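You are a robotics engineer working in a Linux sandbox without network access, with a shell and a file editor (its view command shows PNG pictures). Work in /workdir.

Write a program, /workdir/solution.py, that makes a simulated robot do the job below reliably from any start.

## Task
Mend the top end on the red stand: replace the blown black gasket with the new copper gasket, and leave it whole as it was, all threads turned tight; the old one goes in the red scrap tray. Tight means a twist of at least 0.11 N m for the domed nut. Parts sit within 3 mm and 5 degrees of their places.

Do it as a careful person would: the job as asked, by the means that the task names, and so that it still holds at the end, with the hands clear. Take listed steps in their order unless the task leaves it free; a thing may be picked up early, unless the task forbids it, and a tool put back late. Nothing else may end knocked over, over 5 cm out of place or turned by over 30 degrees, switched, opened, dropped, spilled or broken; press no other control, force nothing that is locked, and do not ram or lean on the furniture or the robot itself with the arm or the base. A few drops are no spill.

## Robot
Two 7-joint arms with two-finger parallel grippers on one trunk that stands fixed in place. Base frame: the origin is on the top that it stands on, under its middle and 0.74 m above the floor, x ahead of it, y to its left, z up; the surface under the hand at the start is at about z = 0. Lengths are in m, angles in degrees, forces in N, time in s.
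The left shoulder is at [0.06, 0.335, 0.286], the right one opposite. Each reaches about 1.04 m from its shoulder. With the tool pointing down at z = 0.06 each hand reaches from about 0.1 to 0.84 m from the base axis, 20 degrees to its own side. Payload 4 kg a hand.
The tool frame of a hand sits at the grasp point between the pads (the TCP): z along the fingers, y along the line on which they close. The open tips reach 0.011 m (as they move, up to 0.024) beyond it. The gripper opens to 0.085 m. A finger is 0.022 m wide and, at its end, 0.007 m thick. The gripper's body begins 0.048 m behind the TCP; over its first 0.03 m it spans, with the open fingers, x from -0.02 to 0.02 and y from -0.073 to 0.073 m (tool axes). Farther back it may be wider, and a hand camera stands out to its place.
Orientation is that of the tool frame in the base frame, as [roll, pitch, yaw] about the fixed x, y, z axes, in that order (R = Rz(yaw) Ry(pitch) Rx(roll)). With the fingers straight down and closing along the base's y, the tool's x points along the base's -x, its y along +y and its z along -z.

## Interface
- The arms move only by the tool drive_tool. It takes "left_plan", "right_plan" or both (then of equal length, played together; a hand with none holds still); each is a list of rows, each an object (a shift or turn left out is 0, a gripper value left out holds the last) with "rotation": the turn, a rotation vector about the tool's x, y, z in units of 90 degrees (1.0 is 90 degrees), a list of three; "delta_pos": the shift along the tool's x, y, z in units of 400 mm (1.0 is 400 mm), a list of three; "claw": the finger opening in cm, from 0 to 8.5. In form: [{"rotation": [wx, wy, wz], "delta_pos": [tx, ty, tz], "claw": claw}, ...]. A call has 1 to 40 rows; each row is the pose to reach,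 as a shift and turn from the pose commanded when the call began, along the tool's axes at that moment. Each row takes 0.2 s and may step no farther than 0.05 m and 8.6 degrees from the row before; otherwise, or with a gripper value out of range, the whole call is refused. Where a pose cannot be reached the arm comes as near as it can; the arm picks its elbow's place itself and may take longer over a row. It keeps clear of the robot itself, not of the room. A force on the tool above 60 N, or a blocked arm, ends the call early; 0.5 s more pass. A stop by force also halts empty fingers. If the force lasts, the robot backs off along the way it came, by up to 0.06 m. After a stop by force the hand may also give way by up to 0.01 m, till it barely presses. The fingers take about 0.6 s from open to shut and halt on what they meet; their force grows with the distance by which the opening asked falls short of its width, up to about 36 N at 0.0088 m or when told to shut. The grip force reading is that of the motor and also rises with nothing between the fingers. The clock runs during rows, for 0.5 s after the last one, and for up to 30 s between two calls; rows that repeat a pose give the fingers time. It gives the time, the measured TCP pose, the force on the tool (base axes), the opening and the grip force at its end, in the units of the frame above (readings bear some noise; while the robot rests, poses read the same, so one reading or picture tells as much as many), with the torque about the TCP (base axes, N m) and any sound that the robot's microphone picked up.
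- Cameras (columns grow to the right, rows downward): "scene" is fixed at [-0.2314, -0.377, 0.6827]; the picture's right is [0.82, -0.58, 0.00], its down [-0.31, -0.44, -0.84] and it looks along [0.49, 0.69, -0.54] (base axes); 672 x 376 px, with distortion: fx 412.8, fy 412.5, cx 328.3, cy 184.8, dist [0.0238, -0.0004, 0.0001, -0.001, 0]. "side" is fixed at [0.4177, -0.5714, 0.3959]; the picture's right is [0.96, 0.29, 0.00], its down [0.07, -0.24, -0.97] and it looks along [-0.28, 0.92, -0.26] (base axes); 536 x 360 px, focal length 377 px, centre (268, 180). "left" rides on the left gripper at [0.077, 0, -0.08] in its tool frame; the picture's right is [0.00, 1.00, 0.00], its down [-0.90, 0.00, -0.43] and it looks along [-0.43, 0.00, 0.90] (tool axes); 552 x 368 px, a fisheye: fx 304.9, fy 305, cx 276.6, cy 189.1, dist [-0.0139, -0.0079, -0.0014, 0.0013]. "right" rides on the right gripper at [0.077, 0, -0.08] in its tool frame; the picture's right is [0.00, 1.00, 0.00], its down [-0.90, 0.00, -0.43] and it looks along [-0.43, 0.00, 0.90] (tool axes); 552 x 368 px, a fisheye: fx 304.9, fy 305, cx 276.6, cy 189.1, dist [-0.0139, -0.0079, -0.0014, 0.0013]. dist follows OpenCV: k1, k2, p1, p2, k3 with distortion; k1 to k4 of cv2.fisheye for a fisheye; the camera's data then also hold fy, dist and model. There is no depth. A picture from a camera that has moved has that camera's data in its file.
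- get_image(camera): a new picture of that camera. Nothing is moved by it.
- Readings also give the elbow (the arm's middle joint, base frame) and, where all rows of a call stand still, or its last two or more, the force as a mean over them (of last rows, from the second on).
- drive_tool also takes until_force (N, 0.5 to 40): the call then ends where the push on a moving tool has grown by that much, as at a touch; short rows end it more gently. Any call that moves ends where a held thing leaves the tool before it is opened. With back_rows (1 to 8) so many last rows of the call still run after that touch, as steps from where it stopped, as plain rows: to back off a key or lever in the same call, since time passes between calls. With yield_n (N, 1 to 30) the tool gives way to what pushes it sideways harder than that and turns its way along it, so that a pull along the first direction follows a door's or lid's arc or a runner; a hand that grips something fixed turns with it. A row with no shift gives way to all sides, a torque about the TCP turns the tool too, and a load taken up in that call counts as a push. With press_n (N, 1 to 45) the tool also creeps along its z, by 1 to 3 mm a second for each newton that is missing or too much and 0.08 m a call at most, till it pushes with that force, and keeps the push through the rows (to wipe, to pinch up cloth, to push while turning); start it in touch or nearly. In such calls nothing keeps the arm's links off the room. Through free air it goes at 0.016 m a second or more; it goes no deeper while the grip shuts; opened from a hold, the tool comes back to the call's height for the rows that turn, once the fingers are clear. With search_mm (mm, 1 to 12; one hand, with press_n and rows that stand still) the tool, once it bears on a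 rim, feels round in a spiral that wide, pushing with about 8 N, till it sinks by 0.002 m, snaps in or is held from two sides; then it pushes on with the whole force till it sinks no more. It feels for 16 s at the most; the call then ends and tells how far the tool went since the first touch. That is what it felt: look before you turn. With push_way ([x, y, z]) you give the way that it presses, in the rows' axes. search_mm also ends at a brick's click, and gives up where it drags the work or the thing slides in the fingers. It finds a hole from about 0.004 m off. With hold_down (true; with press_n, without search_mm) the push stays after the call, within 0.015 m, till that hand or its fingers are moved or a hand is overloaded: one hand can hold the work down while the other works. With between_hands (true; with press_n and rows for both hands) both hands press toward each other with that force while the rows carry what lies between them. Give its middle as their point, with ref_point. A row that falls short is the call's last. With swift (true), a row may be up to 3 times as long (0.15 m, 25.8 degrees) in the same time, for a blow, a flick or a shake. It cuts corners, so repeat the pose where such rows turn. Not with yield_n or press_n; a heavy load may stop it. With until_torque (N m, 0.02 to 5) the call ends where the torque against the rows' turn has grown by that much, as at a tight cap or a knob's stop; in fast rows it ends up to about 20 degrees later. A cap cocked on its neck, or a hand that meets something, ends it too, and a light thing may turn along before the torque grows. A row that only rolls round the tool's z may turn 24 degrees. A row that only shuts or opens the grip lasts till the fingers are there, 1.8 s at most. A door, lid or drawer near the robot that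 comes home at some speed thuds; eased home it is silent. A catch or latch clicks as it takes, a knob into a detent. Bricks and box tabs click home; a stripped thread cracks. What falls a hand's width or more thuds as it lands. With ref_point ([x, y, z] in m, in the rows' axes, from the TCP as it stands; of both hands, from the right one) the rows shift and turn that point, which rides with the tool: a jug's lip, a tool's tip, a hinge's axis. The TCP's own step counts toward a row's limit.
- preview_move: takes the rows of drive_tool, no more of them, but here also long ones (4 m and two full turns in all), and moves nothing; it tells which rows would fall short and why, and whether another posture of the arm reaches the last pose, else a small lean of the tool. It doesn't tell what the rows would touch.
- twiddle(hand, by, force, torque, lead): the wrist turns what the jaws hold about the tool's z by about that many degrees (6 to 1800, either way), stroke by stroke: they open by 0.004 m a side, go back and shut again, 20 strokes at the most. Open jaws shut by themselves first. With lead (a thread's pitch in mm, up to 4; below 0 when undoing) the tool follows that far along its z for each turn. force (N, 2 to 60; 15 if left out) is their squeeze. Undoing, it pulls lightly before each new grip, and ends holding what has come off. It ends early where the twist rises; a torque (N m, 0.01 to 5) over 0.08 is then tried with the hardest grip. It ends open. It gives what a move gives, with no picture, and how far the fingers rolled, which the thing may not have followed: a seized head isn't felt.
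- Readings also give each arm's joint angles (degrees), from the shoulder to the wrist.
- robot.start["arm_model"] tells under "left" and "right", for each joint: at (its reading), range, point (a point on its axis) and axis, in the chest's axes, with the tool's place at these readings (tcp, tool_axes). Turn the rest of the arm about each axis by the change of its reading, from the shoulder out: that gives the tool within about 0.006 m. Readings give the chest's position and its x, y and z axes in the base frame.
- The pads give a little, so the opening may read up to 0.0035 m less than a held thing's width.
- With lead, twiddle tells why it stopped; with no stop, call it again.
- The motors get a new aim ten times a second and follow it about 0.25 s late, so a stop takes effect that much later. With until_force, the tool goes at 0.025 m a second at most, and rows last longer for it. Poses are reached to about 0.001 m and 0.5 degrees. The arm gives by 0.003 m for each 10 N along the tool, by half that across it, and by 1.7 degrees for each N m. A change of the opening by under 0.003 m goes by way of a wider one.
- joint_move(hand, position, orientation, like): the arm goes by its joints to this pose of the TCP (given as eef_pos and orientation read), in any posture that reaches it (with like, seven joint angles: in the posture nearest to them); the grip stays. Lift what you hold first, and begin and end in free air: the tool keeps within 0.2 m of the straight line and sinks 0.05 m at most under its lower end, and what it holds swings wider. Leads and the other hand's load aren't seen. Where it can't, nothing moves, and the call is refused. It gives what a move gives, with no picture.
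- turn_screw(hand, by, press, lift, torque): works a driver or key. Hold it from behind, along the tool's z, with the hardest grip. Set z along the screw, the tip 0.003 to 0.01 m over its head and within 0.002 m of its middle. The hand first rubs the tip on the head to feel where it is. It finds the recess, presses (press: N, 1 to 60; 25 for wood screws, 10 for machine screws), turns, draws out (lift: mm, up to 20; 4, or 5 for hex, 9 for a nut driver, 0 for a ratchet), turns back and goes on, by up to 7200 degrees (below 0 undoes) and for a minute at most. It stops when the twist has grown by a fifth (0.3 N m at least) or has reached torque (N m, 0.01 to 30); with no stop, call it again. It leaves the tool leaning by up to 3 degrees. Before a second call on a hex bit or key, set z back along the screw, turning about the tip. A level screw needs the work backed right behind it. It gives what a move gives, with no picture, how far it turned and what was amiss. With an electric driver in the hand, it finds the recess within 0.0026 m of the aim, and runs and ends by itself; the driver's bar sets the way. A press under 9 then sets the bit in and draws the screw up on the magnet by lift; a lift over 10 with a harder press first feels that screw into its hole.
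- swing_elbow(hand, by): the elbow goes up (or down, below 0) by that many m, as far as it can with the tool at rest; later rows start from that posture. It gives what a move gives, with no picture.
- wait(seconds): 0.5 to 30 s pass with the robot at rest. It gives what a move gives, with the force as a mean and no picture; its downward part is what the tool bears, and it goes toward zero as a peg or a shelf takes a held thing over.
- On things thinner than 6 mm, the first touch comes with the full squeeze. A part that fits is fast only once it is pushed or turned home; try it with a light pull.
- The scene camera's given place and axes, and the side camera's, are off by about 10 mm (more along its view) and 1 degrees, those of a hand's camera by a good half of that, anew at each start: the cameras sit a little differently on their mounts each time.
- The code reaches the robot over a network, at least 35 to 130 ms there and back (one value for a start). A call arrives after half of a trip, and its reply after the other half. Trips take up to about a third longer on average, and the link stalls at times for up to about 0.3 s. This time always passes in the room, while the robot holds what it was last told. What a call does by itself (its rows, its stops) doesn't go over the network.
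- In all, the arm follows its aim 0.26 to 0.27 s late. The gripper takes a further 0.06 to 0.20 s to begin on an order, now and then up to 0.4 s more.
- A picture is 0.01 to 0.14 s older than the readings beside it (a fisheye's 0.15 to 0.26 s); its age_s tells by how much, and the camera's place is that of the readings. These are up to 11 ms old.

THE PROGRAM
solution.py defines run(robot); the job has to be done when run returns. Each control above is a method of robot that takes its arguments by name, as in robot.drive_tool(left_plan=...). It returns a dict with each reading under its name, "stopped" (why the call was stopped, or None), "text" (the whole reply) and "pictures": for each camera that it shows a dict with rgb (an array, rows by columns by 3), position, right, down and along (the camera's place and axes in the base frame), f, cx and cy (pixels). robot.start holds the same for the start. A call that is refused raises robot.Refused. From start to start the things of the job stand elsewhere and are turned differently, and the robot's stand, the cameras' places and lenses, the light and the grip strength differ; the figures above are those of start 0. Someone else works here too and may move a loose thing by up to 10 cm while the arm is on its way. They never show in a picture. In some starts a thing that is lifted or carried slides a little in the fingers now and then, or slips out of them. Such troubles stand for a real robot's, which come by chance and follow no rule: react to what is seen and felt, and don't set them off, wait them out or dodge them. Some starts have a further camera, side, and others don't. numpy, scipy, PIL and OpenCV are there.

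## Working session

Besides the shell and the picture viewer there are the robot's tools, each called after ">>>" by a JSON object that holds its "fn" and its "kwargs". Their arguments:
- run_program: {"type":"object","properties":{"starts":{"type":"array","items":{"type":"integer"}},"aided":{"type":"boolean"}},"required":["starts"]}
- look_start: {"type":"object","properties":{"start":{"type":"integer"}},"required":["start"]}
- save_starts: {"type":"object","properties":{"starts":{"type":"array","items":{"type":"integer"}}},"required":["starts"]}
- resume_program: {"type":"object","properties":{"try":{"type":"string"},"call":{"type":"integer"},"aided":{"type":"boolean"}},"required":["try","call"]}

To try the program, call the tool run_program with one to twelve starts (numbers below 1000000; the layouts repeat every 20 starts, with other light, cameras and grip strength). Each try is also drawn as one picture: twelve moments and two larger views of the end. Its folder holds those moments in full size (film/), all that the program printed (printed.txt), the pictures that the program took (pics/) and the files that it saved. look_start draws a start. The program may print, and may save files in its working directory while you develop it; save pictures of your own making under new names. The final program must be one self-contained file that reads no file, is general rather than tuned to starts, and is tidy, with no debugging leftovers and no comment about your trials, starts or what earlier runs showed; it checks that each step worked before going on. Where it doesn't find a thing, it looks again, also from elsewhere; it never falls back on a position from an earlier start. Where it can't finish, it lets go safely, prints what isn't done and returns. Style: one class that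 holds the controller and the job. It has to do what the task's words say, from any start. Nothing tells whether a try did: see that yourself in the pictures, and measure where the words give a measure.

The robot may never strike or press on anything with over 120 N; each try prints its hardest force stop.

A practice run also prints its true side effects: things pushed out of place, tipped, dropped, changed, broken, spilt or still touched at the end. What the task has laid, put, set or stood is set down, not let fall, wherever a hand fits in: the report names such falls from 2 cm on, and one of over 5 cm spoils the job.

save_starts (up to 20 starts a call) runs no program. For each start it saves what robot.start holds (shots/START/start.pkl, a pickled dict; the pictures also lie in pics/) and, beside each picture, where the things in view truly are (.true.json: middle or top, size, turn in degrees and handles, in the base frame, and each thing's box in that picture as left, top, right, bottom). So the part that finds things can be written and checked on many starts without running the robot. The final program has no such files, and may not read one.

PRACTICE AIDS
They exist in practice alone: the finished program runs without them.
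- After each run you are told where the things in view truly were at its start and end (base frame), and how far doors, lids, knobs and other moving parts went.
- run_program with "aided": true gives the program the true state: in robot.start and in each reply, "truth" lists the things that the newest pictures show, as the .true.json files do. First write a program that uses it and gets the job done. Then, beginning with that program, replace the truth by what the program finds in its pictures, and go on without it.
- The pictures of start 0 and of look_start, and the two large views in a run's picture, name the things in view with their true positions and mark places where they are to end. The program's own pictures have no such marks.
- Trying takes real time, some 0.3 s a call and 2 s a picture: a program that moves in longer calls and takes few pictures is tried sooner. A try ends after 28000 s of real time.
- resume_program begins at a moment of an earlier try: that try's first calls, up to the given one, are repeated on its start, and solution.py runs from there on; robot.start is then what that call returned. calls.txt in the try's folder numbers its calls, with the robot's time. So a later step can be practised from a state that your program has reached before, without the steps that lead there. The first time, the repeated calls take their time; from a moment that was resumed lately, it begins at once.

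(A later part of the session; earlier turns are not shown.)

>>> {"fn": "run_program", "kwargs": {"starts": [161,162,163,164,165,166,167,168,169,170,171,172], "aided": false}}

```text
start 161: the program ran to its end; ended at 1179 s after 481 calls; force stops 0; side effects: none; picture: runs/030_start161/film.png
truly, at the start (base frame, m): new copper gasket middle [0.415, -0.07, 0.021], turned -90.0 degrees; finned cylinder head middle [0.284, 0.109, 0.129], turned -90.0 degrees; camshaft middle [0.285, 0.115, 0.151], turned -90.0 degrees; rocker carrier middle [0.285, 0.105, 0.162], turned -90.0 degrees; domed nut middle [0.261, 0.134, 0.182], turned -90.0 degrees; domed nut middle [0.309, 0.134, 0.182], turned -90.0 degrees; domed nut middle [0.261, 0.076, 0.182], turned -90.0 degrees; domed nut middle [0.309, 0.076, 0.182], turned -90.0 degrees; blown black gasket middle [0.285, 0.095, 0.097], turned -90.0 degrees; scrap tray top [0.281, -0.058, 0.004], turned -99.0 degrees; steel parts pan middle [0.415, 0.28, 0.008], turned -90.0 degrees; top end leaflet middle [0.596, 0.035, 0.133], turned -86.0 degrees; wooden gasket rest middle [0.415, -0.055, 0.01], turned -90.0 degrees
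truly, at the end (base frame, m): new copper gasket middle [0.285, 0.094, 0.097], turned -90.0 degrees; finned cylinder head middle [0.284, 0.108, 0.129], turned -90.0 degrees; camshaft middle [0.284, 0.114, 0.151], turned -90.0 degrees; rocker carrier middle [0.284, 0.105, 0.162], turned -90.0 degrees; domed nut middle [0.261, 0.134, 0.182], turned 125.0 degrees; domed nut middle [0.309, 0.134, 0.182], turned 103.0 degrees; domed nut middle [0.261, 0.076, 0.182], turned 122.0 degrees; domed nut middle [0.309, 0.076, 0.182], turned 101.0 degrees; blown black gasket middle [0.28, -0.05, 0.005], turned -99.0 degrees; scrap tray top [0.281, -0.058, 0.004], turned -99.0 degrees; red scrap tray middle [0.281, -0.058, 0.012], turned -99.0 degrees; wooden gasket rest middle [0.415, -0.055, 0.01], turned -90.0 degrees; steel parts pan middle [0.415, 0.28, 0.008], turned -90.0 degrees; beige shorts middle [0.137, 0.611, 0.028], its own corners (two of the hem, then the upper outer ends) [[0.063, 0.603, 0.001], [0.153, 0.704, 0.002], [0.103, 0.661, 0.023], [0.237, 0.65, 0.001]], the middle of its top edge [0.199, 0.665, 0.017], 20% lying open; top end leaflet middle [0.596, 0.035, 0.133], turned -86.0 degrees
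nut 1 is tight: 0.22 N m
nut 2 is tight: 0.22 N m
nut 3 is tight: 0.22 N m
nut 4 is tight: 0.25 N m
The top end is mended.

start 162: the program ran to its end; ended at 1202 s after 518 calls; force stops 0; side effects: none; picture: runs/030_start162/film.png
truly, at the start (base frame, m): new copper gasket middle [0.308, 0.114, 0.021], turned -104.0 degrees; finned cylinder head middle [0.184, 0.208, 0.129], turned -90.0 degrees; camshaft middle [0.185, 0.215, 0.151], turned -90.0 degrees; rocker carrier middle [0.185, 0.205, 0.162], turned -90.0 degrees; domed nut middle [0.161, 0.234, 0.182], turned -90.0 degrees; domed nut middle [0.209, 0.234, 0.182], turned -90.0 degrees; domed nut middle [0.161, 0.176, 0.182], turned -90.0 degrees; domed nut middle [0.209, 0.176, 0.182], turned -90.0 degrees; blown black gasket middle [0.185, 0.195, 0.097], turned -90.0 degrees; scrap tray top [0.172, 0.015, 0.004], turned -90.0 degrees; top end leaflet middle [0.503, 0.215, 0.133], turned -95.0 degrees; steel parts pan middle [0.315, 0.38, 0.008], turned -90.0 degrees
truly, at the end (base frame, m): new copper gasket middle [0.185, 0.194, 0.097], turned -90.0 degrees; finned cylinder head middle [0.185, 0.208, 0.129], turned -90.0 degrees; camshaft middle [0.186, 0.214, 0.151], turned -90.0 degrees; rocker carrier middle [0.186, 0.205, 0.162], turned -90.0 degrees; domed nut middle [0.161, 0.234, 0.182], turned -88.0 degrees; domed nut middle [0.209, 0.234, 0.182], turned 142.0 degrees; domed nut middle [0.161, 0.176, 0.182], turned 146.0 degrees; domed nut middle [0.209, 0.176, 0.182], turned 142.0 degrees; blown black gasket middle [0.173, 0.024, 0.005], turned -90.0 degrees; scrap tray top [0.172, 0.015, 0.004], turned -90.0 degrees; wooden gasket rest middle [0.312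, 0.129, 0.01], turned -104.0 degrees; red scrap tray middle [0.172, 0.015, 0.012], turned -90.0 degrees; steel parts pan middle [0.315, 0.38, 0.008], turned -90.0 degrees; beige shorts middle [0.038, 0.711, 0.028], its own corners (two of the hem, then the upper outer ends) [[-0.037, 0.703, 0.001], [0.053, 0.804, 0.002], [0.003, 0.761, 0.023], [0.137, 0.75, 0.001]], the middle of its top edge [0.099, 0.765, 0.017], 20% lying open; top end leaflet middle [0.503, 0.215, 0.133], turned -95.0 degrees; long steel sleeve middle [0.175, -0.155, 0.02], turned -90.0 degrees
nut 1 is tight: 0.16 N m
nut 2 is tight: 0.14 N m
nut 3 is tight: 0.17 N m
nut 4 is tight: 0.16 N m
The top end is mended.

start 163: the program ran to its end; ended at 1304 s after 577 calls; force stops 0; side effects: none; picture: runs/030_start163/film.png
truly, at the start (base frame, m): new copper gasket middle [0.423, 0.019, 0.021], turned -80.0 degrees; finned cylinder head middle [0.284, 0.109, 0.129], turned -90.0 degrees; camshaft middle [0.285, 0.115, 0.151], turned -90.0 degrees; rocker carrier middle [0.285, 0.105, 0.162], turned -90.0 degrees; domed nut middle [0.261, 0.134, 0.182], turned -90.0 degrees; domed nut middle [0.309, 0.134, 0.182], turned -90.0 degrees; domed nut middle [0.261, 0.076, 0.182], turned -90.0 degrees; domed nut middle [0.309, 0.076, 0.182], turned -90.0 degrees; blown black gasket middle [0.285, 0.095, 0.097], turned -90.0 degrees; scrap tray top [0.272, -0.085, 0.004], turned -90.0 degrees; top end leaflet middle [0.61, 0.065, 0.133], turned -86.0 degrees; wooden gasket rest middle [0.421, 0.034, 0.01], turned -80.0 degrees; steel parts pan middle [0.415, 0.28, 0.008], turned -90.0 degrees; ramp plate middle [0.45, -0.25, 0.007], turned -90.0 degrees; red scrap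 tray middle [0.272, -0.085, 0.012], turned -90.0 degrees; black starter ratchet middle [0.35, -0.25, 0.005], turned -90.0 degrees
truly, at the end (base frame, m): new copper gasket middle [0.285, 0.095, 0.097], turned -90.0 degrees; finned cylinder head middle [0.283, 0.108, 0.129], turned -90.0 degrees; camshaft middle [0.284, 0.115, 0.151], turned -90.0 degrees; rocker carrier middle [0.284, 0.105, 0.162], turned -90.0 degrees; domed nut middle [0.261, 0.134, 0.182], turned 136.0 degrees; domed nut middle [0.309, 0.134, 0.182], turned 127.0 degrees; domed nut middle [0.261, 0.076, 0.182], turned 130.0 degrees; domed nut middle [0.309, 0.076, 0.182], turned 127.0 degrees; blown black gasket middle [0.271, -0.077, 0.005], turned -90.0 degrees; scrap tray top [0.272, -0.085, 0.004], turned -90.0 degrees; wooden gasket rest middle [0.421, 0.034, 0.01], turned -80.0 degrees; red scrap tray middle [0.272, -0.085, 0.012], turned -90.0 degrees; steel parts pan middle [0.415, 0.28, 0.008], turned -90.0 degrees; beige shorts middle [0.137, 0.611, 0.028], its own corners (two of the hem, then the upper outer ends) [[0.063, 0.603, 0.001], [0.153, 0.704, 0.002], [0.103, 0.661, 0.023], [0.237, 0.65, 0.001]], the middle of its top edge [0.199, 0.665, 0.017], 20% lying open; top end leaflet middle [0.61, 0.065, 0.133], turned -86.0 degrees
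nut 1 is not where it should be: looking for it.
nut 1 is tight: 0.18 N m
nut 2 is tight: 0.14 N m
nut 3 is tight: 0.15 N m
nut 4 is tight: 0.15 N m
The top end is mended.

start 164: the program ran to its end; ended at 1173 s after 568 calls; force stops 0; side effects: none; picture: runs/030_start164/film.png
truly, at the start (base frame, m): new copper gasket middle [0.313, -0.055, 0.021], turned -88.0 degrees; finned cylinder head middle [0.184, 0.108, 0.129], turned -90.0 degrees; camshaft middle [0.185, 0.115, 0.151], turned -90.0 degrees; rocker carrier middle [0.185, 0.105, 0.162], turned -90.0 degrees; domed nut middle [0.161, 0.134, 0.182], turned -90.0 degrees; domed nut middle [0.209, 0.134, 0.182], turned -90.0 degrees; domed nut middle [0.161, 0.076, 0.182], turned -90.0 degrees; domed nut middle [0.209, 0.076, 0.182], turned -90.0 degrees; blown black gasket middle [0.185, 0.095, 0.097], turned -90.0 degrees; scrap tray top [0.172, -0.085, 0.004], turned -90.0 degrees; top end leaflet middle [0.501, 0.054, 0.133], turned -85.0 degrees; steel parts pan middle [0.315, 0.28, 0.008], turned -90.0 degrees; folded grey shorts middle [0.342, 0.611, 0.024], turned 1.0 degrees; wooden gasket rest middle [0.313, -0.039, 0.01], turned -88.0 degrees; folded grey shorts middle [0.356, 0.604, 0.008], turned -1.0 degrees
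truly, at the end (base frame, m): new copper gasket middle [0.185, 0.094, 0.097], turned -91.0 degrees; finned cylinder head middle [0.184, 0.108, 0.129], turned -90.0 degrees; camshaft middle [0.186, 0.114, 0.151], turned -90.0 degrees; rocker carrier middle [0.184, 0.105, 0.162], turned -90.0 degrees; domed nut middle [0.161, 0.134, 0.182], turned 145.0 degrees; domed nut middle [0.176, 0.279, 0.009], turned 34.0 degrees; domed nut middle [0.053, 0.133, 0.009], turned 30.0 degrees; domed nut middle [0.209, 0.076, 0.182], turned 135.0 degrees; blown black gasket middle [0.171, -0.091, 0.005], turned 91.0 degrees; scrap tray top [0.168, -0.084, 0.004], turned -89.0 degrees; steel parts pan middle [0.315, 0.28, 0.008], turned -90.0 degrees; wooden gasket rest middle [0.298, -0.048, 0.01], turned -121.0 degrees; top end leaflet middle [0.501, 0.054, 0.133], turned -85.0 degrees; red scrap tray middle [0.168, -0.084, 0.012], turned -89.0 degrees; beige shorts middle [0.038, 0.611, 0.028], its own corners (two of the hem, then the upper outer ends) [[-0.037, 0.603, 0.001], [0.053, 0.704, 0.002], [0.003, 0.661, 0.023], [0.137, 0.65, 0.001]], the middle of its top edge [0.099, 0.665, 0.017], 20% lying open
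nut 3 is not where it should be: looking for it.
Stopped: nut 3 is nowhere to be seen. Not done: screw on the nuts, check that the nuts are tight, inspect the work.

start 165: the program ran to its end; ended at 982 s after 672 calls; force stops 0; side effects: none; picture: runs/030_start165/film.png
truly, at the start (base frame, m): new copper gasket middle [0.326, 0.077, 0.021], turned -89.0 degrees; finned cylinder head middle [0.184, 0.209, 0.129], turned -90.0 degrees; camshaft middle [0.185, 0.215, 0.151], turned -90.0 degrees; rocker carrier middle [0.185, 0.205, 0.162], turned -90.0 degrees; domed nut middle [0.161, 0.234, 0.182], turned -90.0 degrees; domed nut middle [0.209, 0.234, 0.182], turned -90.0 degrees; domed nut middle [0.161, 0.176, 0.182], turned -90.0 degrees; domed nut middle [0.209, 0.176, 0.182], turned -90.0 degrees; blown black gasket middle [0.185, 0.195, 0.097], turned -90.0 degrees; scrap tray top [0.172, 0.015, 0.004], turned -90.0 degrees; top end leaflet middle [0.513, 0.25, 0.133], turned -86.0 degrees; wooden gasket rest middle [0.325, 0.092, 0.01], turned -89.0 degrees; steel parts pan middle [0.315, 0.38, 0.008], turned -90.0 degrees; folded grey shorts middle [0.342, 0.712, 0.024], turned 1.0 degrees; folded grey shorts middle [0.356, 0.705, 0.008], turned -1.0 degrees; ramp plate middle [0.35, -0.15, 0.007], turned -90.0 degrees
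truly, at the end (base frame, m): new copper gasket middle [0.184, 0.195, 0.097], turned -90.0 degrees; finned cylinder head middle [0.184, 0.209, 0.129], turned -90.0 degrees; camshaft middle [0.185, 0.215, 0.151], turned -90.0 degrees; rocker carrier middle [0.184, 0.205, 0.162], turned -90.0 degrees; domed nut middle [0.161, 0.234, 0.182], turned -88.0 degrees; domed nut middle [0.179, 0.381, 0.009], turned -15.0 degrees; domed nut middle [0.068, 0.128, 0.009], turned 30.0 degrees; domed nut middle [0.209, 0.176, 0.182], turned 139.0 degrees; blown black gasket middle [0.17, 0.024, 0.005], turned -90.0 degrees; scrap tray top [0.172, 0.015, 0.004], turned -90.0 degrees; steel parts pan middle [0.315, 0.38, 0.008], turned -90.0 degrees; wooden gasket rest middle [0.325, 0.092, 0.01], turned -89.0 degrees; top end leaflet middle [0.513, 0.25, 0.133], turned -86.0 degrees; folded grey shorts middle [0.342, 0.712, 0.024], turned 1.0 degrees; beige shorts middle [0.037, 0.711, 0.028], its own corners (two of the hem, then the upper outer ends) [[-0.037, 0.703, 0.001], [0.053, 0.804, 0.002], [0.003, 0.761, 0.023], [0.137, 0.75, 0.001]], the middle of its top edge [0.099, 0.765, 0.017], 20% lying open; red scrap tray middle [0.172, 0.015, 0.012], turned -90.0 degrees
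nut 3 is not where it should be: looking for it.
Stopped: there is no free place on the bench. Not done: screw on the nuts, check that the nuts are tight, inspect the work.

start 166: the program ran to its end; ended at 1220 s after 516 calls; force stops 0; side effects: none; picture: runs/030_start166/film.png
truly, at the start (base frame, m): new copper gasket middle [0.318, 0.024, 0.021], turned -97.0 degrees; finned cylinder head middle [0.184, 0.159, 0.129], turned -90.0 degrees; camshaft middle [0.185, 0.165, 0.151], turned -90.0 degrees; rocker carrier middle [0.185, 0.155, 0.162], turned -90.0 degrees; domed nut middle [0.161, 0.184, 0.182], turned -90.0 degrees; domed nut middle [0.209, 0.184, 0.182], turned -90.0 degrees; domed nut middle [0.161, 0.126, 0.182], turned -90.0 degrees; domed nut middle [0.209, 0.126, 0.182], turned -90.0 degrees; blown black gasket middle [0.185, 0.145, 0.097], turned -90.0 degrees; scrap tray top [0.172, -0.035, 0.004], turned -90.0 degrees; top end leaflet middle [0.496, 0.204, 0.133], turned -94.0 degrees; wooden gasket rest middle [0.32, 0.04, 0.01], turned -97.0 degrees; steel parts pan middle [0.315, 0.33, 0.008], turned -90.0 degrees
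truly, at the end (base frame, m): new copper gasket middle [0.185, 0.145, 0.097], turned -90.0 degrees; finned cylinder head middle [0.184, 0.158, 0.129], turned -90.0 degrees; camshaft middle [0.185, 0.164, 0.151], turned -90.0 degrees; rocker carrier middle [0.185, 0.155, 0.162], turned -90.0 degrees; domed nut middle [0.161, 0.184, 0.182], turned 139.0 degrees; domed nut middle [0.209, 0.184, 0.182], turned 130.0 degrees; domed nut middle [0.161, 0.126, 0.182], turned 131.0 degrees; domed nut middle [0.209, 0.126, 0.182], turned 130.0 degrees; blown black gasket middle [0.175, -0.042, 0.005], turned 90.0 degrees; scrap tray top [0.172, -0.035, 0.004], turned -90.0 degrees; red scrap tray middle [0.172, -0.035, 0.012], turned -90.0 degrees; wooden gasket rest middle [0.32, 0.04, 0.01], turned -97.0 degrees; steel parts pan middle [0.315, 0.33, 0.008], turned -90.0 degrees; beige shorts middle [0.037, 0.661, 0.028], its own corners (two of the hem, then the upper outer ends) [[-0.037, 0.653, 0.001], [0.053, 0.754, 0.002], [0.003, 0.711, 0.023], [0.137, 0.7, 0.001]], the middle of its top edge [0.099, 0.715, 0.017], 20% lying open; top end leaflet middle [0.496, 0.204, 0.133], turned -94.0 degrees
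nut 1 is tight: 0.22 N m
nut 2 is tight: 0.22 N m
nut 3 is tight: 0.28 N m
nut 4 is tight: 0.23 N m
The top end is mended.

start 167: the program ran to its end; ended at 1199 s after 490 calls; force stops 0; side effects: none; picture: runs/030_start167/film.png
truly, at the start (base frame, m): new copper gasket middle [0.412, 0.085, 0.021], turned -90.0 degrees; finned cylinder head middle [0.284, 0.209, 0.129], turned -90.0 degrees; camshaft middle [0.285, 0.215, 0.151], turned -90.0 degrees; rocker carrier middle [0.285, 0.205, 0.162], turned -90.0 degrees; domed nut middle [0.261, 0.234, 0.182], turned -90.0 degrees; domed nut middle [0.309, 0.234, 0.182], turned -90.0 degrees; domed nut middle [0.261, 0.176, 0.182], turned -90.0 degrees; domed nut middle [0.309, 0.176, 0.182], turned -90.0 degrees; blown black gasket middle [0.285, 0.195, 0.097], turned -90.0 degrees; scrap tray top [0.272, 0.015, 0.004], turned -90.0 degrees; wooden gasket rest middle [0.412, 0.1, 0.01], turned -90.0 degrees; red scrap tray middle [0.272, 0.015, 0.012], turned -90.0 degrees; top end leaflet middle [0.585, 0.192, 0.133], turned -91.0 degrees; black starter ratchet middle [0.35, -0.15, 0.005], turned -90.0 degrees; long steel sleeve middle [0.275, -0.155, 0.02], turned -90.0 degrees; ramp plate middle [0.45, -0.15, 0.007], turned -90.0 degrees
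truly, at the end (base frame, m): new copper gasket middle [0.285, 0.195, 0.097], turned -90.0 degrees; finned cylinder head middle [0.284, 0.209, 0.129], turned -90.0 degrees; camshaft middle [0.285, 0.215, 0.151], turned -90.0 degrees; rocker carrier middle [0.285, 0.205, 0.162], turned -90.0 degrees; domed nut middle [0.261, 0.234, 0.182], turned 130.0 degrees; domed nut middle [0.309, 0.234, 0.182], turned 62.0 degrees; domed nut middle [0.261, 0.176, 0.182], turned 109.0 degrees; domed nut middle [0.309, 0.176, 0.182], turned 121.0 degrees; blown black gasket middle [0.269, 0.025, 0.005], turned -90.0 degrees; scrap tray top [0.272, 0.015, 0.004], turned -90.0 degrees; wooden gasket rest middle [0.412, 0.1, 0.01], turned -90.0 degrees; red scrap tray middle [0.272, 0.015, 0.012], turned -90.0 degrees; steel parts pan middle [0.415, 0.38, 0.008], turned -90.0 degrees; top end leaflet middle [0.585, 0.192, 0.133], turned -91.0 degrees; beige shorts middle [0.137, 0.711, 0.028], its own corners (two of the hem, then the upper outer ends) [[0.063, 0.703, 0.001], [0.153, 0.804, 0.002], [0.103, 0.761, 0.023], [0.237, 0.75, 0.001]], the middle of its top edge [0.199, 0.765, 0.017], 20% lying open
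nut 1 is tight: 0.25 N m
nut 2 is tight: 0.21 N m
nut 3 is tight: 0.23 N m
nut 4 is tight: 0.24 N m
The top end is mended.

start 168: the program ran to its end; ended at 707 s after 302 calls; force stops 0; side effects: none; picture: runs/030_start168/film.png
truly, at the start (base frame, m): new copper gasket middle [0.315, 0.127, 0.021], turned -95.0 degrees; finned cylinder head middle [0.184, 0.259, 0.129], turned -90.0 degrees; camshaft middle [0.185, 0.265, 0.151], turned -90.0 degrees; rocker carrier middle [0.185, 0.255, 0.162], turned -90.0 degrees; domed nut middle [0.161, 0.284, 0.182], turned -90.0 degrees; domed nut middle [0.209, 0.284, 0.182], turned -90.0 degrees; domed nut middle [0.161, 0.226, 0.182], turned -90.0 degrees; domed nut middle [0.209, 0.226, 0.182], turned -90.0 degrees; blown black gasket middle [0.185, 0.245, 0.097], turned -90.0 degrees; scrap tray top [0.172, 0.065, 0.004], turned -90.0 degrees; top end leaflet middle [0.498, 0.257, 0.133], turned -89.0 degrees
truly, at the end (base frame, m): new copper gasket middle [0.185, 0.244, 0.097], turned -90.0 degrees; finned cylinder head middle [0.314, 0.264, 0.032], turned -89.0 degrees; camshaft middle [0.315, 0.27, 0.054], turned -89.0 degrees; rocker carrier middle [0.315, 0.259, 0.065], turned -97.0 degrees; domed nut middle [0.076, 0.189, 0.009], turned 120.0 degrees; domed nut middle [0.031, 0.184, 0.009], turned 149.0 degrees; domed nut middle [0.057, 0.135, 0.009], turned -91.0 degrees; domed nut middle [0.377, 0.022, 0.009], turned 75.0 degrees; blown black gasket middle [0.171, 0.076, 0.005], turned -91.0 degrees; scrap tray top [0.172, 0.065, 0.004], turned -90.0 degrees; top end leaflet middle [0.498, 0.257, 0.133], turned -89.0 degrees; wooden gasket rest middle [0.317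, 0.142, 0.01], turned -95.0 degrees; steel parts pan middle [0.315, 0.43, 0.008], turned -90.0 degrees; red scrap tray middle [0.172, 0.065, 0.012], turned -90.0 degrees; beige shorts middle [0.037, 0.761, 0.028], its own corners (two of the hem, then the upper outer ends) [[-0.037, 0.753, 0.001], [0.053, 0.854, 0.002], [0.003, 0.811, 0.023], [0.137, 0.8, 0.001]], the middle of its top edge [0.099, 0.815, 0.017], 20% lying open
The head has slipped out of the fingers.
Stopped: there is no way for the arm. Not done: put the head back, screw on the nuts, check that the nuts are tight, inspect the work.

start 169: the program ran to its end; ended at 1208 s after 509 calls; force stops 0; side effects: none; picture: runs/030_start169/film.png
truly, at the start (base frame, m): new copper gasket middle [0.429, 0.062, 0.021], turned -99.0 degrees; finned cylinder head middle [0.284, 0.109, 0.129], turned -90.0 degrees; camshaft middle [0.285, 0.115, 0.151], turned -90.0 degrees; rocker carrier middle [0.285, 0.105, 0.162], turned -90.0 degrees; domed nut middle [0.261, 0.134, 0.182], turned -90.0 degrees; domed nut middle [0.309, 0.134, 0.182], turned -90.0 degrees; domed nut middle [0.261, 0.076, 0.182], turned -90.0 degrees; domed nut middle [0.309, 0.076, 0.182], turned -90.0 degrees; blown black gasket middle [0.285, 0.095, 0.097], turned -90.0 degrees; scrap tray top [0.272, -0.085, 0.004], turned -90.0 degrees; red scrap tray middle [0.272, -0.085, 0.012], turned -90.0 degrees; steel parts pan middle [0.415, 0.28, 0.008], turned -90.0 degrees; wooden gasket rest middle [0.431, 0.078, 0.01], turned -99.0 degrees; top end leaflet middle [0.618, 0.146, 0.133], turned -90.0 degrees; long steel sleeve middle [0.275, -0.255, 0.02], turned -90.0 degrees; black starter ratchet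 middle [0.35, -0.25, 0.005], turned -90.0 degrees
truly, at the end (base frame, m): new copper gasket middle [0.285, 0.094, 0.097], turned -90.0 degrees; finned cylinder head middle [0.284, 0.108, 0.129], turned -90.0 degrees; camshaft middle [0.285, 0.115, 0.151], turned -90.0 degrees; rocker carrier middle [0.284, 0.105, 0.162], turned -90.0 degrees; domed nut middle [0.261, 0.134, 0.182], turned 125.0 degrees; domed nut middle [0.309, 0.134, 0.182], turned 101.0 degrees; domed nut middle [0.261, 0.076, 0.182], turned 108.0 degrees; domed nut middle [0.309, 0.076, 0.182], turned 117.0 degrees; blown black gasket middle [0.273, -0.077, 0.005], turned -90.0 degrees; scrap tray top [0.272, -0.085, 0.004], turned -90.0 degrees; wooden gasket rest middle [0.431, 0.078, 0.01], turned -99.0 degrees; red scrap tray middle [0.272, -0.085, 0.012], turned -90.0 degrees; steel parts pan middle [0.415, 0.28, 0.008], turned -90.0 degrees; beige shorts middle [0.137, 0.611, 0.028], its own corners (two of the hem, then the upper outer ends) [[0.063, 0.603, 0.001], [0.153, 0.704, 0.002], [0.103, 0.661, 0.023], [0.237, 0.65, 0.001]], the middle of its top edge [0.199, 0.665, 0.017], 20% lying open; top end leaflet middle [0.618, 0.146, 0.133], turned -90.0 degrees
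nut 1 is tight: 0.23 N m
nut 2 is tight: 0.27 N m
nut 3 is tight: 0.22 N m
nut 4 is tight: 0.21 N m
The top end is mended.

start 170: the program ran to its end; ended at 1126 s after 497 calls; force stops 0; side effects: none; picture: runs/030_start170/film.png
truly, at the start (base frame, m): new copper gasket middle [0.417, -0.104, 0.021], turned -93.0 degrees; finned cylinder head middle [0.284, 0.109, 0.129], turned -90.0 degrees; camshaft middle [0.285, 0.115, 0.151], turned -90.0 degrees; rocker carrier middle [0.285, 0.105, 0.162], turned -90.0 degrees; domed nut middle [0.261, 0.134, 0.182], turned -90.0 degrees; domed nut middle [0.309, 0.134, 0.182], turned -90.0 degrees; domed nut middle [0.261, 0.076, 0.182], turned -90.0 degrees; domed nut middle [0.309, 0.076, 0.182], turned -90.0 degrees; blown black gasket middle [0.285, 0.095, 0.097], turned -90.0 degrees; scrap tray top [0.267, -0.053, 0.004], turned -99.0 degrees; wooden gasket rest middle [0.417, -0.089, 0.01], turned -93.0 degrees; red scrap tray middle [0.267, -0.053, 0.012], turned -99.0 degrees; long steel sleeve middle [0.275, -0.255, 0.02], turned -90.0 degrees; black starter ratchet middle [0.35, -0.25, 0.005], turned -90.0 degrees; ramp plate middle [0.45, -0.25, 0.007], turned -90.0 degrees; top end leaflet middle [0.591, 0.149, 0.133], turned -86.0 degrees
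truly, at the end (base frame, m): new copper gasket middle [0.285, 0.095, 0.097], turned -90.0 degrees; finned cylinder head middle [0.285, 0.109, 0.129], turned -90.0 degrees; camshaft middle [0.286, 0.116, 0.151], turned -90.0 degrees; rocker carrier middle [0.284, 0.105, 0.162], turned -90.0 degrees; domed nut middle [0.261, 0.134, 0.182], turned 138.0 degrees; domed nut middle [0.309, 0.134, 0.182], turned 126.0 degrees; domed nut middle [0.133, -0.306, 0.007], turned 11.0 degrees; domed nut middle [0.309, 0.076, 0.182], turned 128.0 degrees; blown black gasket middle [0.266, -0.043, 0.005], turned -98.0 degrees; scrap tray top [0.267, -0.053, 0.004], turned -99.0 degrees; red scrap tray middle [0.267, -0.053, 0.012], turned -99.0 degrees; wooden gasket rest middle [0.417, -0.089, 0.01], turned -93.0 degrees; steel parts pan middle [0.415, 0.28, 0.008], turned -90.0 degrees; top end leaflet middle [0.591, 0.149, 0.133], turned -86.0 degrees; beige shorts middle [0.137, 0.611, 0.028], its own corners (two of the hem, then the upper outer ends) [[0.063, 0.603, 0.001], [0.153, 0.704, 0.002], [0.103, 0.661, 0.023], [0.237, 0.65, 0.001]], the middle of its top edge [0.199, 0.665, 0.017], 20% lying open; long steel sleeve middle [0.275, -0.255, 0.02], turned -90.0 degrees
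The load has slipped out of the fingers.
nut 4 is not where it should be: looking for it.
Stopped: nut 4 is nowhere to be seen. Not done: screw on the nuts, check that the nuts are tight, inspect the work.

start 171: the program ran to its end; ended at 1169 s after 473 calls; force stops 0; side effects: none; picture: runs/030_start171/film.png
truly, at the start (base frame, m): new copper gasket middle [0.415, -0.05, 0.021], turned -100.0 degrees; finned cylinder head middle [0.284, 0.159, 0.129], turned -90.0 degrees; camshaft middle [0.285, 0.165, 0.151], turned -90.0 degrees; rocker carrier middle [0.285, 0.155, 0.162], turned -90.0 degrees; domed nut middle [0.261, 0.184, 0.182], turned -90.0 degrees; domed nut middle [0.309, 0.184, 0.182], turned -90.0 degrees; domed nut middle [0.261, 0.126, 0.182], turned -90.0 degrees; domed nut middle [0.309, 0.126, 0.182], turned -90.0 degrees; blown black gasket middle [0.285, 0.145, 0.097], turned -90.0 degrees; scrap tray top [0.272, -0.035, 0.004], turned -90.0 degrees; wooden gasket rest middle [0.418, -0.035, 0.01], turned -100.0 degrees; top end leaflet middle [0.587, 0.115, 0.133], turned -90.0 degrees; red scrap tray middle [0.272, -0.035, 0.012], turned -90.0 degrees
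truly, at the end (base frame, m): new copper gasket middle [0.285, 0.145, 0.097], turned -90.0 degrees; finned cylinder head middle [0.285, 0.158, 0.129], turned -90.0 degrees; camshaft middle [0.285, 0.165, 0.151], turned -90.0 degrees; rocker carrier middle [0.286, 0.155, 0.162], turned -90.0 degrees; domed nut middle [0.261, 0.184, 0.182], turned 95.0 degrees; domed nut middle [0.309, 0.184, 0.182], turned 120.0 degrees; domed nut middle [0.261, 0.126, 0.182], turned 122.0 degrees; domed nut middle [0.309, 0.126, 0.182], turned 118.0 degrees; blown black gasket middle [0.273, -0.027, 0.005], turned -90.0 degrees; scrap tray top [0.272, -0.035, 0.004], turned -90.0 degrees; red scrap tray middle [0.272, -0.035, 0.012], turned -90.0 degrees; steel parts pan middle [0.415, 0.33, 0.008], turned -90.0 degrees; wooden gasket rest middle [0.418, -0.035, 0.01], turned -100.0 degrees; top end leaflet middle [0.587, 0.115, 0.133], turned -90.0 degrees; beige shorts middle [0.137, 0.661, 0.028], its own corners (two of the hem, then the upper outer ends) [[0.063, 0.653, 0.001], [0.153, 0.754, 0.002], [0.103, 0.711, 0.023], [0.237, 0.7, 0.001]], the middle of its top edge [0.199, 0.715, 0.017], 20% lying open
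nut 1 is tight: 0.20 N m
nut 2 is tight: 0.22 N m
nut 3 is tight: 0.23 N m
nut 4 is tight: 0.28 N m
The top end is mended.

start 172: the program ran to its end; ended at 1166 s after 495 calls; force stops 0; side effects: none; picture: runs/030_start172/film.png
truly, at the start (base frame, m): new copper gasket middle [0.32, -0.058, 0.021], turned -105.0 degrees; finned cylinder head middle [0.184, 0.108, 0.129], turned -90.0 degrees; camshaft middle [0.185, 0.115, 0.151], turned -90.0 degrees; rocker carrier middle [0.185, 0.105, 0.162], turned -90.0 degrees; domed nut middle [0.161, 0.134, 0.182], turned -90.0 degrees; domed nut middle [0.209, 0.134, 0.182], turned -90.0 degrees; domed nut middle [0.161, 0.076, 0.182], turned -90.0 degrees; domed nut middle [0.209, 0.076, 0.182], turned -90.0 degrees; blown black gasket middle [0.185, 0.095, 0.097], turned -90.0 degrees; scrap tray top [0.172, -0.085, 0.004], turned -90.0 degrees; top end leaflet middle [0.515, 0.119, 0.133], turned -89.0 degrees; wooden gasket rest middle [0.324, -0.043, 0.01], turned -105.0 degrees; ramp plate middle [0.35, -0.25, 0.007], turned -90.0 degrees; black starter ratchet middle [0.25, -0.25, 0.005], turned -90.0 degrees; red scrap tray middle [0.172, -0.085, 0.012], turned -90.0 degrees; steel parts pan middle [0.315, 0.28, 0.008], turned -90.0 degrees
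truly, at the end (base frame, m): new copper gasket middle [0.184, 0.095, 0.097], turned -90.0 degrees; finned cylinder head middle [0.184, 0.109, 0.129], turned -90.0 degrees; camshaft middle [0.186, 0.116, 0.151], turned -90.0 degrees; rocker carrier middle [0.185, 0.106, 0.162], turned -90.0 degrees; domed nut middle [0.161, 0.134, 0.182], turned 134.0 degrees; domed nut middle [0.209, 0.134, 0.182], turned 127.0 degrees; domed nut middle [0.161, 0.076, 0.182], turned 130.0 degrees; domed nut middle [0.209, 0.076, 0.182], turned 123.0 degrees; blown black gasket middle [0.169, -0.093, 0.005], turned 89.0 degrees; scrap tray top [0.172, -0.085, 0.004], turned -90.0 degrees; red scrap tray middle [0.172, -0.085, 0.012], turned -90.0 degrees; wooden gasket rest middle [0.324, -0.043, 0.01], turned -105.0 degrees; steel parts pan middle [0.315, 0.28, 0.008], turned -90.0 degrees; beige shorts middle [0.038, 0.611, 0.028], its own corners (two of the hem, then the upper outer ends) [[-0.037, 0.603, 0.001], [0.053, 0.704, 0.002], [0.003, 0.661, 0.023], [0.137, 0.65, 0.001]], the middle of its top edge [0.099, 0.665, 0.017], 20% lying open; top end leaflet middle [0.515, 0.119, 0.133], turned -89.0 degrees
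nut 1 is tight: 0.28 N m
nut 2 is tight: 0.26 N m
nut 3 is tight: 0.21 N m
nut 4 is tight: 0.24 N m
The top end is mended.
```

```bash
cd /workdir/runs; for s in 164 165 168 170 163; do echo == $s; ls 030_start$s; ls 030_start$s/pics | wc -l; tail -2 030_start$s/calls.txt; done; ls 030_start164/pics | head; ls /workdir/dev; cat /workdir/dev/tail.py; cat /workdir/dev/mk.sh
```

```text
== 164
calls.txt
film
film.png
pics
printed.txt
solution.py
148
567 1171.2 s drive_tool
568 1172.6 s drive_tool
== 165
calls.txt
film
film.png
pics
printed.txt
solution.py
92
671 979.5 s drive_tool
672 981.8 s drive_tool
== 168
calls.txt
film
film.png
pics
printed.txt
solution.py
64
301 706.5 s drive_tool
302 707.2 s drive_tool
== 170
calls.txt
film
film.png
pics
printed.txt
solution.py
106
496 1124.8 s drive_tool
497 1126.2 s drive_tool
== 163
calls.txt
film
film.png
pics
printed.txt
solution.py
98
576 1303.9 s drive_tool
577 1304.0 s get_image
000_left.json
000_left.png
000_right.json
000_right.png
000_scene.json
000_scene.png
000_side.json
000_side.png
006_right.json
006_right.png
E12.pkl
M12.pkl
N14.pkl
N19.pkl
S.pkl
base.py
base2.py
base3.py
e1.py
e2.py
e3.py
e4.py
e5.py
e6.py
e7.py
e8.py
e9.py
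eye.py
geo.py
job.py
job_v1.py
job_v2.py
job_v3.py
job_v4.py
job_v5.py
job_v6.py
job_v7.py
lg.sh
m0.npy
m1.npy
mk.sh
mock.py
mock2.py
models.py
ns.sh
p1.py
p10.py
p11.py
p12.py
p13.py
p2.py
p3.py
p4.py
p5.py
p6.py
p7.py
p8.py
p9.py
q1.py
q10.py
q11.py
q12.py
q13.py
q2.py
q3.py
q4.py
q5.py
q6.py
q7.py
q8.py
q9.py
sh.sh
st31.pkl
st47.pkl
t0.py
t1.py
t10.py
t11.py
t12.py
t13.py
t14.py
t15.py
t16.py
t17.py
t18.py
t19.py
t2.py
t20.py
t21.py
t22.py
t23.py
t24.py
t25.py
t26.py
t27.py
t28.py
t29.py
t3.py
t30.py
t31.py
t32.py
t33.py
t34.py
t4.py
t40.py
t41.py
t42.py
t43.py
t44.py
t45.py
t46.py
t5.py
t6.py
t7.py
t8.py
t9.py
tail.py
tints.pkl
tools.py
v1.py
x1.py
x2.py
x3.py
x4.py
x5.py
x6.py
x7.py
x8.py


# ---- development logging (not part of the final program)
import pickle, sys, traceback, time
LOG = open('log.txt', 'w', buffering=1)
def fmt(x, d=1):
    if isinstance(x, dict): return x.get('name', 'dict')
    if isinstance(x, tuple) and len(x) == 2 and getattr(x[1], 'shape', None) == (3, 3):
        return f'{fmt(x[0])}/{np.round(Rotation.from_matrix(x[1]).as_euler("xyz", degrees=True), 1).tolist()}'.replace(' ', '')
    if isinstance(x, np.ndarray) and x.shape == (3,): return str(np.round(x * 1000, d).tolist()).replace(' ', '')
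    if isinstance(x, (tuple, list)) and len(x) < 5: return '(' + ' '.join(fmt(y) for y in x) + ')'
    if isinstance(x, (float, np.floating)): return f'{x:.3f}'
    if isinstance(x, (bool, np.bool_, int, str, type(None))): return str(x)
    return '.'
def chain():
    f, names = sys._getframe(2), []
    while f:
        if f.f_code.co_name in vars(TopEndRepair) and f.f_code.co_name not in ('repair', 'drive', 'move'): names.append(f.f_code.co_name)
        f = f.f_back
    return names
class Spy:
    def __init__(s, robot): s.r, s.start, s.Refused, s.n, s.last, s.k = robot, robot.start, robot.Refused, 0, robot.start, 0
    def __getattr__(s, name):
        def call(**kw):
            r = getattr(s.r, name)(**kw); s.k += 1
            if name == 'preview_move':
                if r.get('right hand would fall short'): print('      preview', len(kw['right_plan']), str(r['right hand would fall short'])[:110], file=LOG)
            elif name == 'get_image':
                p = dict(r['pictures'][kw['camera']]); p.update({k: v for k, v in s.last.items() if k.startswith('right_') or k == 't'})
                p['truth'], p['tag'] = r.get('truth'), '.'.join(chain()[::-1][:-1][-2:]); pickle.dump(p, open(f'v{s.n:03d}.pkl', 'wb'))
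                print(f'   PIC {s.n} {p["tag"]}', file=LOG); s.n += 1
            else:
                s.last = r; o = {k: v for k, v in kw.items() if k not in ('right_plan', 'position', 'orientation', 'like')}
                sound = {k[:24]: str(v)[:90] for k, v in r.items() if 'sound' in k or 'heard' in k or 'out of reach' in k}
                print(f'#{s.k} {r["t"]:.1f} {"<".join(chain()[:2])} n{len(kw.get("right_plan", []))} {fmt(np.array(r["right_eef_pos"]))} h{wrap(r["right_orientation"][2]):.1f} F{r["right_contact_force"]} M{r["right_moment"]} o{r["right_opening"]*1000:.1f} g{r["right_grasp_force"]} {o or ""} {"STOP " + r["stopped"][:110] if r["stopped"] else ""} {sound or ""} J{r["right_joint angles"]}'.replace(', ', ','), file=LOG)
            return r
        return call
def traced(name):
    inner = getattr(TopEndRepair, name)
    def outer(self, *a, **k):
        try: out = inner(self, *a, **k)
        except Exception as e:
            print(f'  = {name} RAISED {e!r}', file=LOG); raise
        extra = ''
        if name == 'see_held' and self.held: extra = fmt(self.held_pose()) + ' rel ' + fmt(self.held[1:])
        if name == 'measure_engine' and self.engine: extra = fmt(self.engine) + str(self.mount.round(4)); pickle.dump((self.mount, self.engine, self.poses, self.bench, self.taken), open('state.pkl', 'wb'))
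        if name in ('measure_stroke', 'park_nut', 'fetch_nut', 'still_stands'): extra = ' '.join(f'{k}={fmt(v)}' for k, v in a[0].items() if k != 'name')
        print(f'  = {name}({" ".join(fmt(x) for x in a if not (isinstance(x, dict) and "image" in x))}) -> {fmt(out)} {extra}', file=LOG)
        return out
    setattr(TopEndRepair, name, outer)
for _name in TRACE:
    if hasattr(TopEndRepair, _name): traced(_name)
def run(robot):
    try: TopEndRepair(Spy(robot)).repair()
    except Exception:
        print(traceback.format_exc()[-900:]); print(traceback.format_exc(), file=LOG)
#!/bin/bash
cd /workdir/dev
{ cat job.py; echo; echo "TRACE = 'leave_gasket take_from_stud comes_off measure_engine measure_stroke unscrew park_nut find_nut fetch_nut start_nut run_down tighten approach take see_held spot see_nut still_stands recover_nut pinch_nut hover_over_nut lower_onto_studs set_down in_tray lay_in_tray put_down choose_spot $*'.split()"; cat tail.py; } > ../solution.py
python -c "import ast;ast.parse(open('/workdir/solution.py').read())"
```

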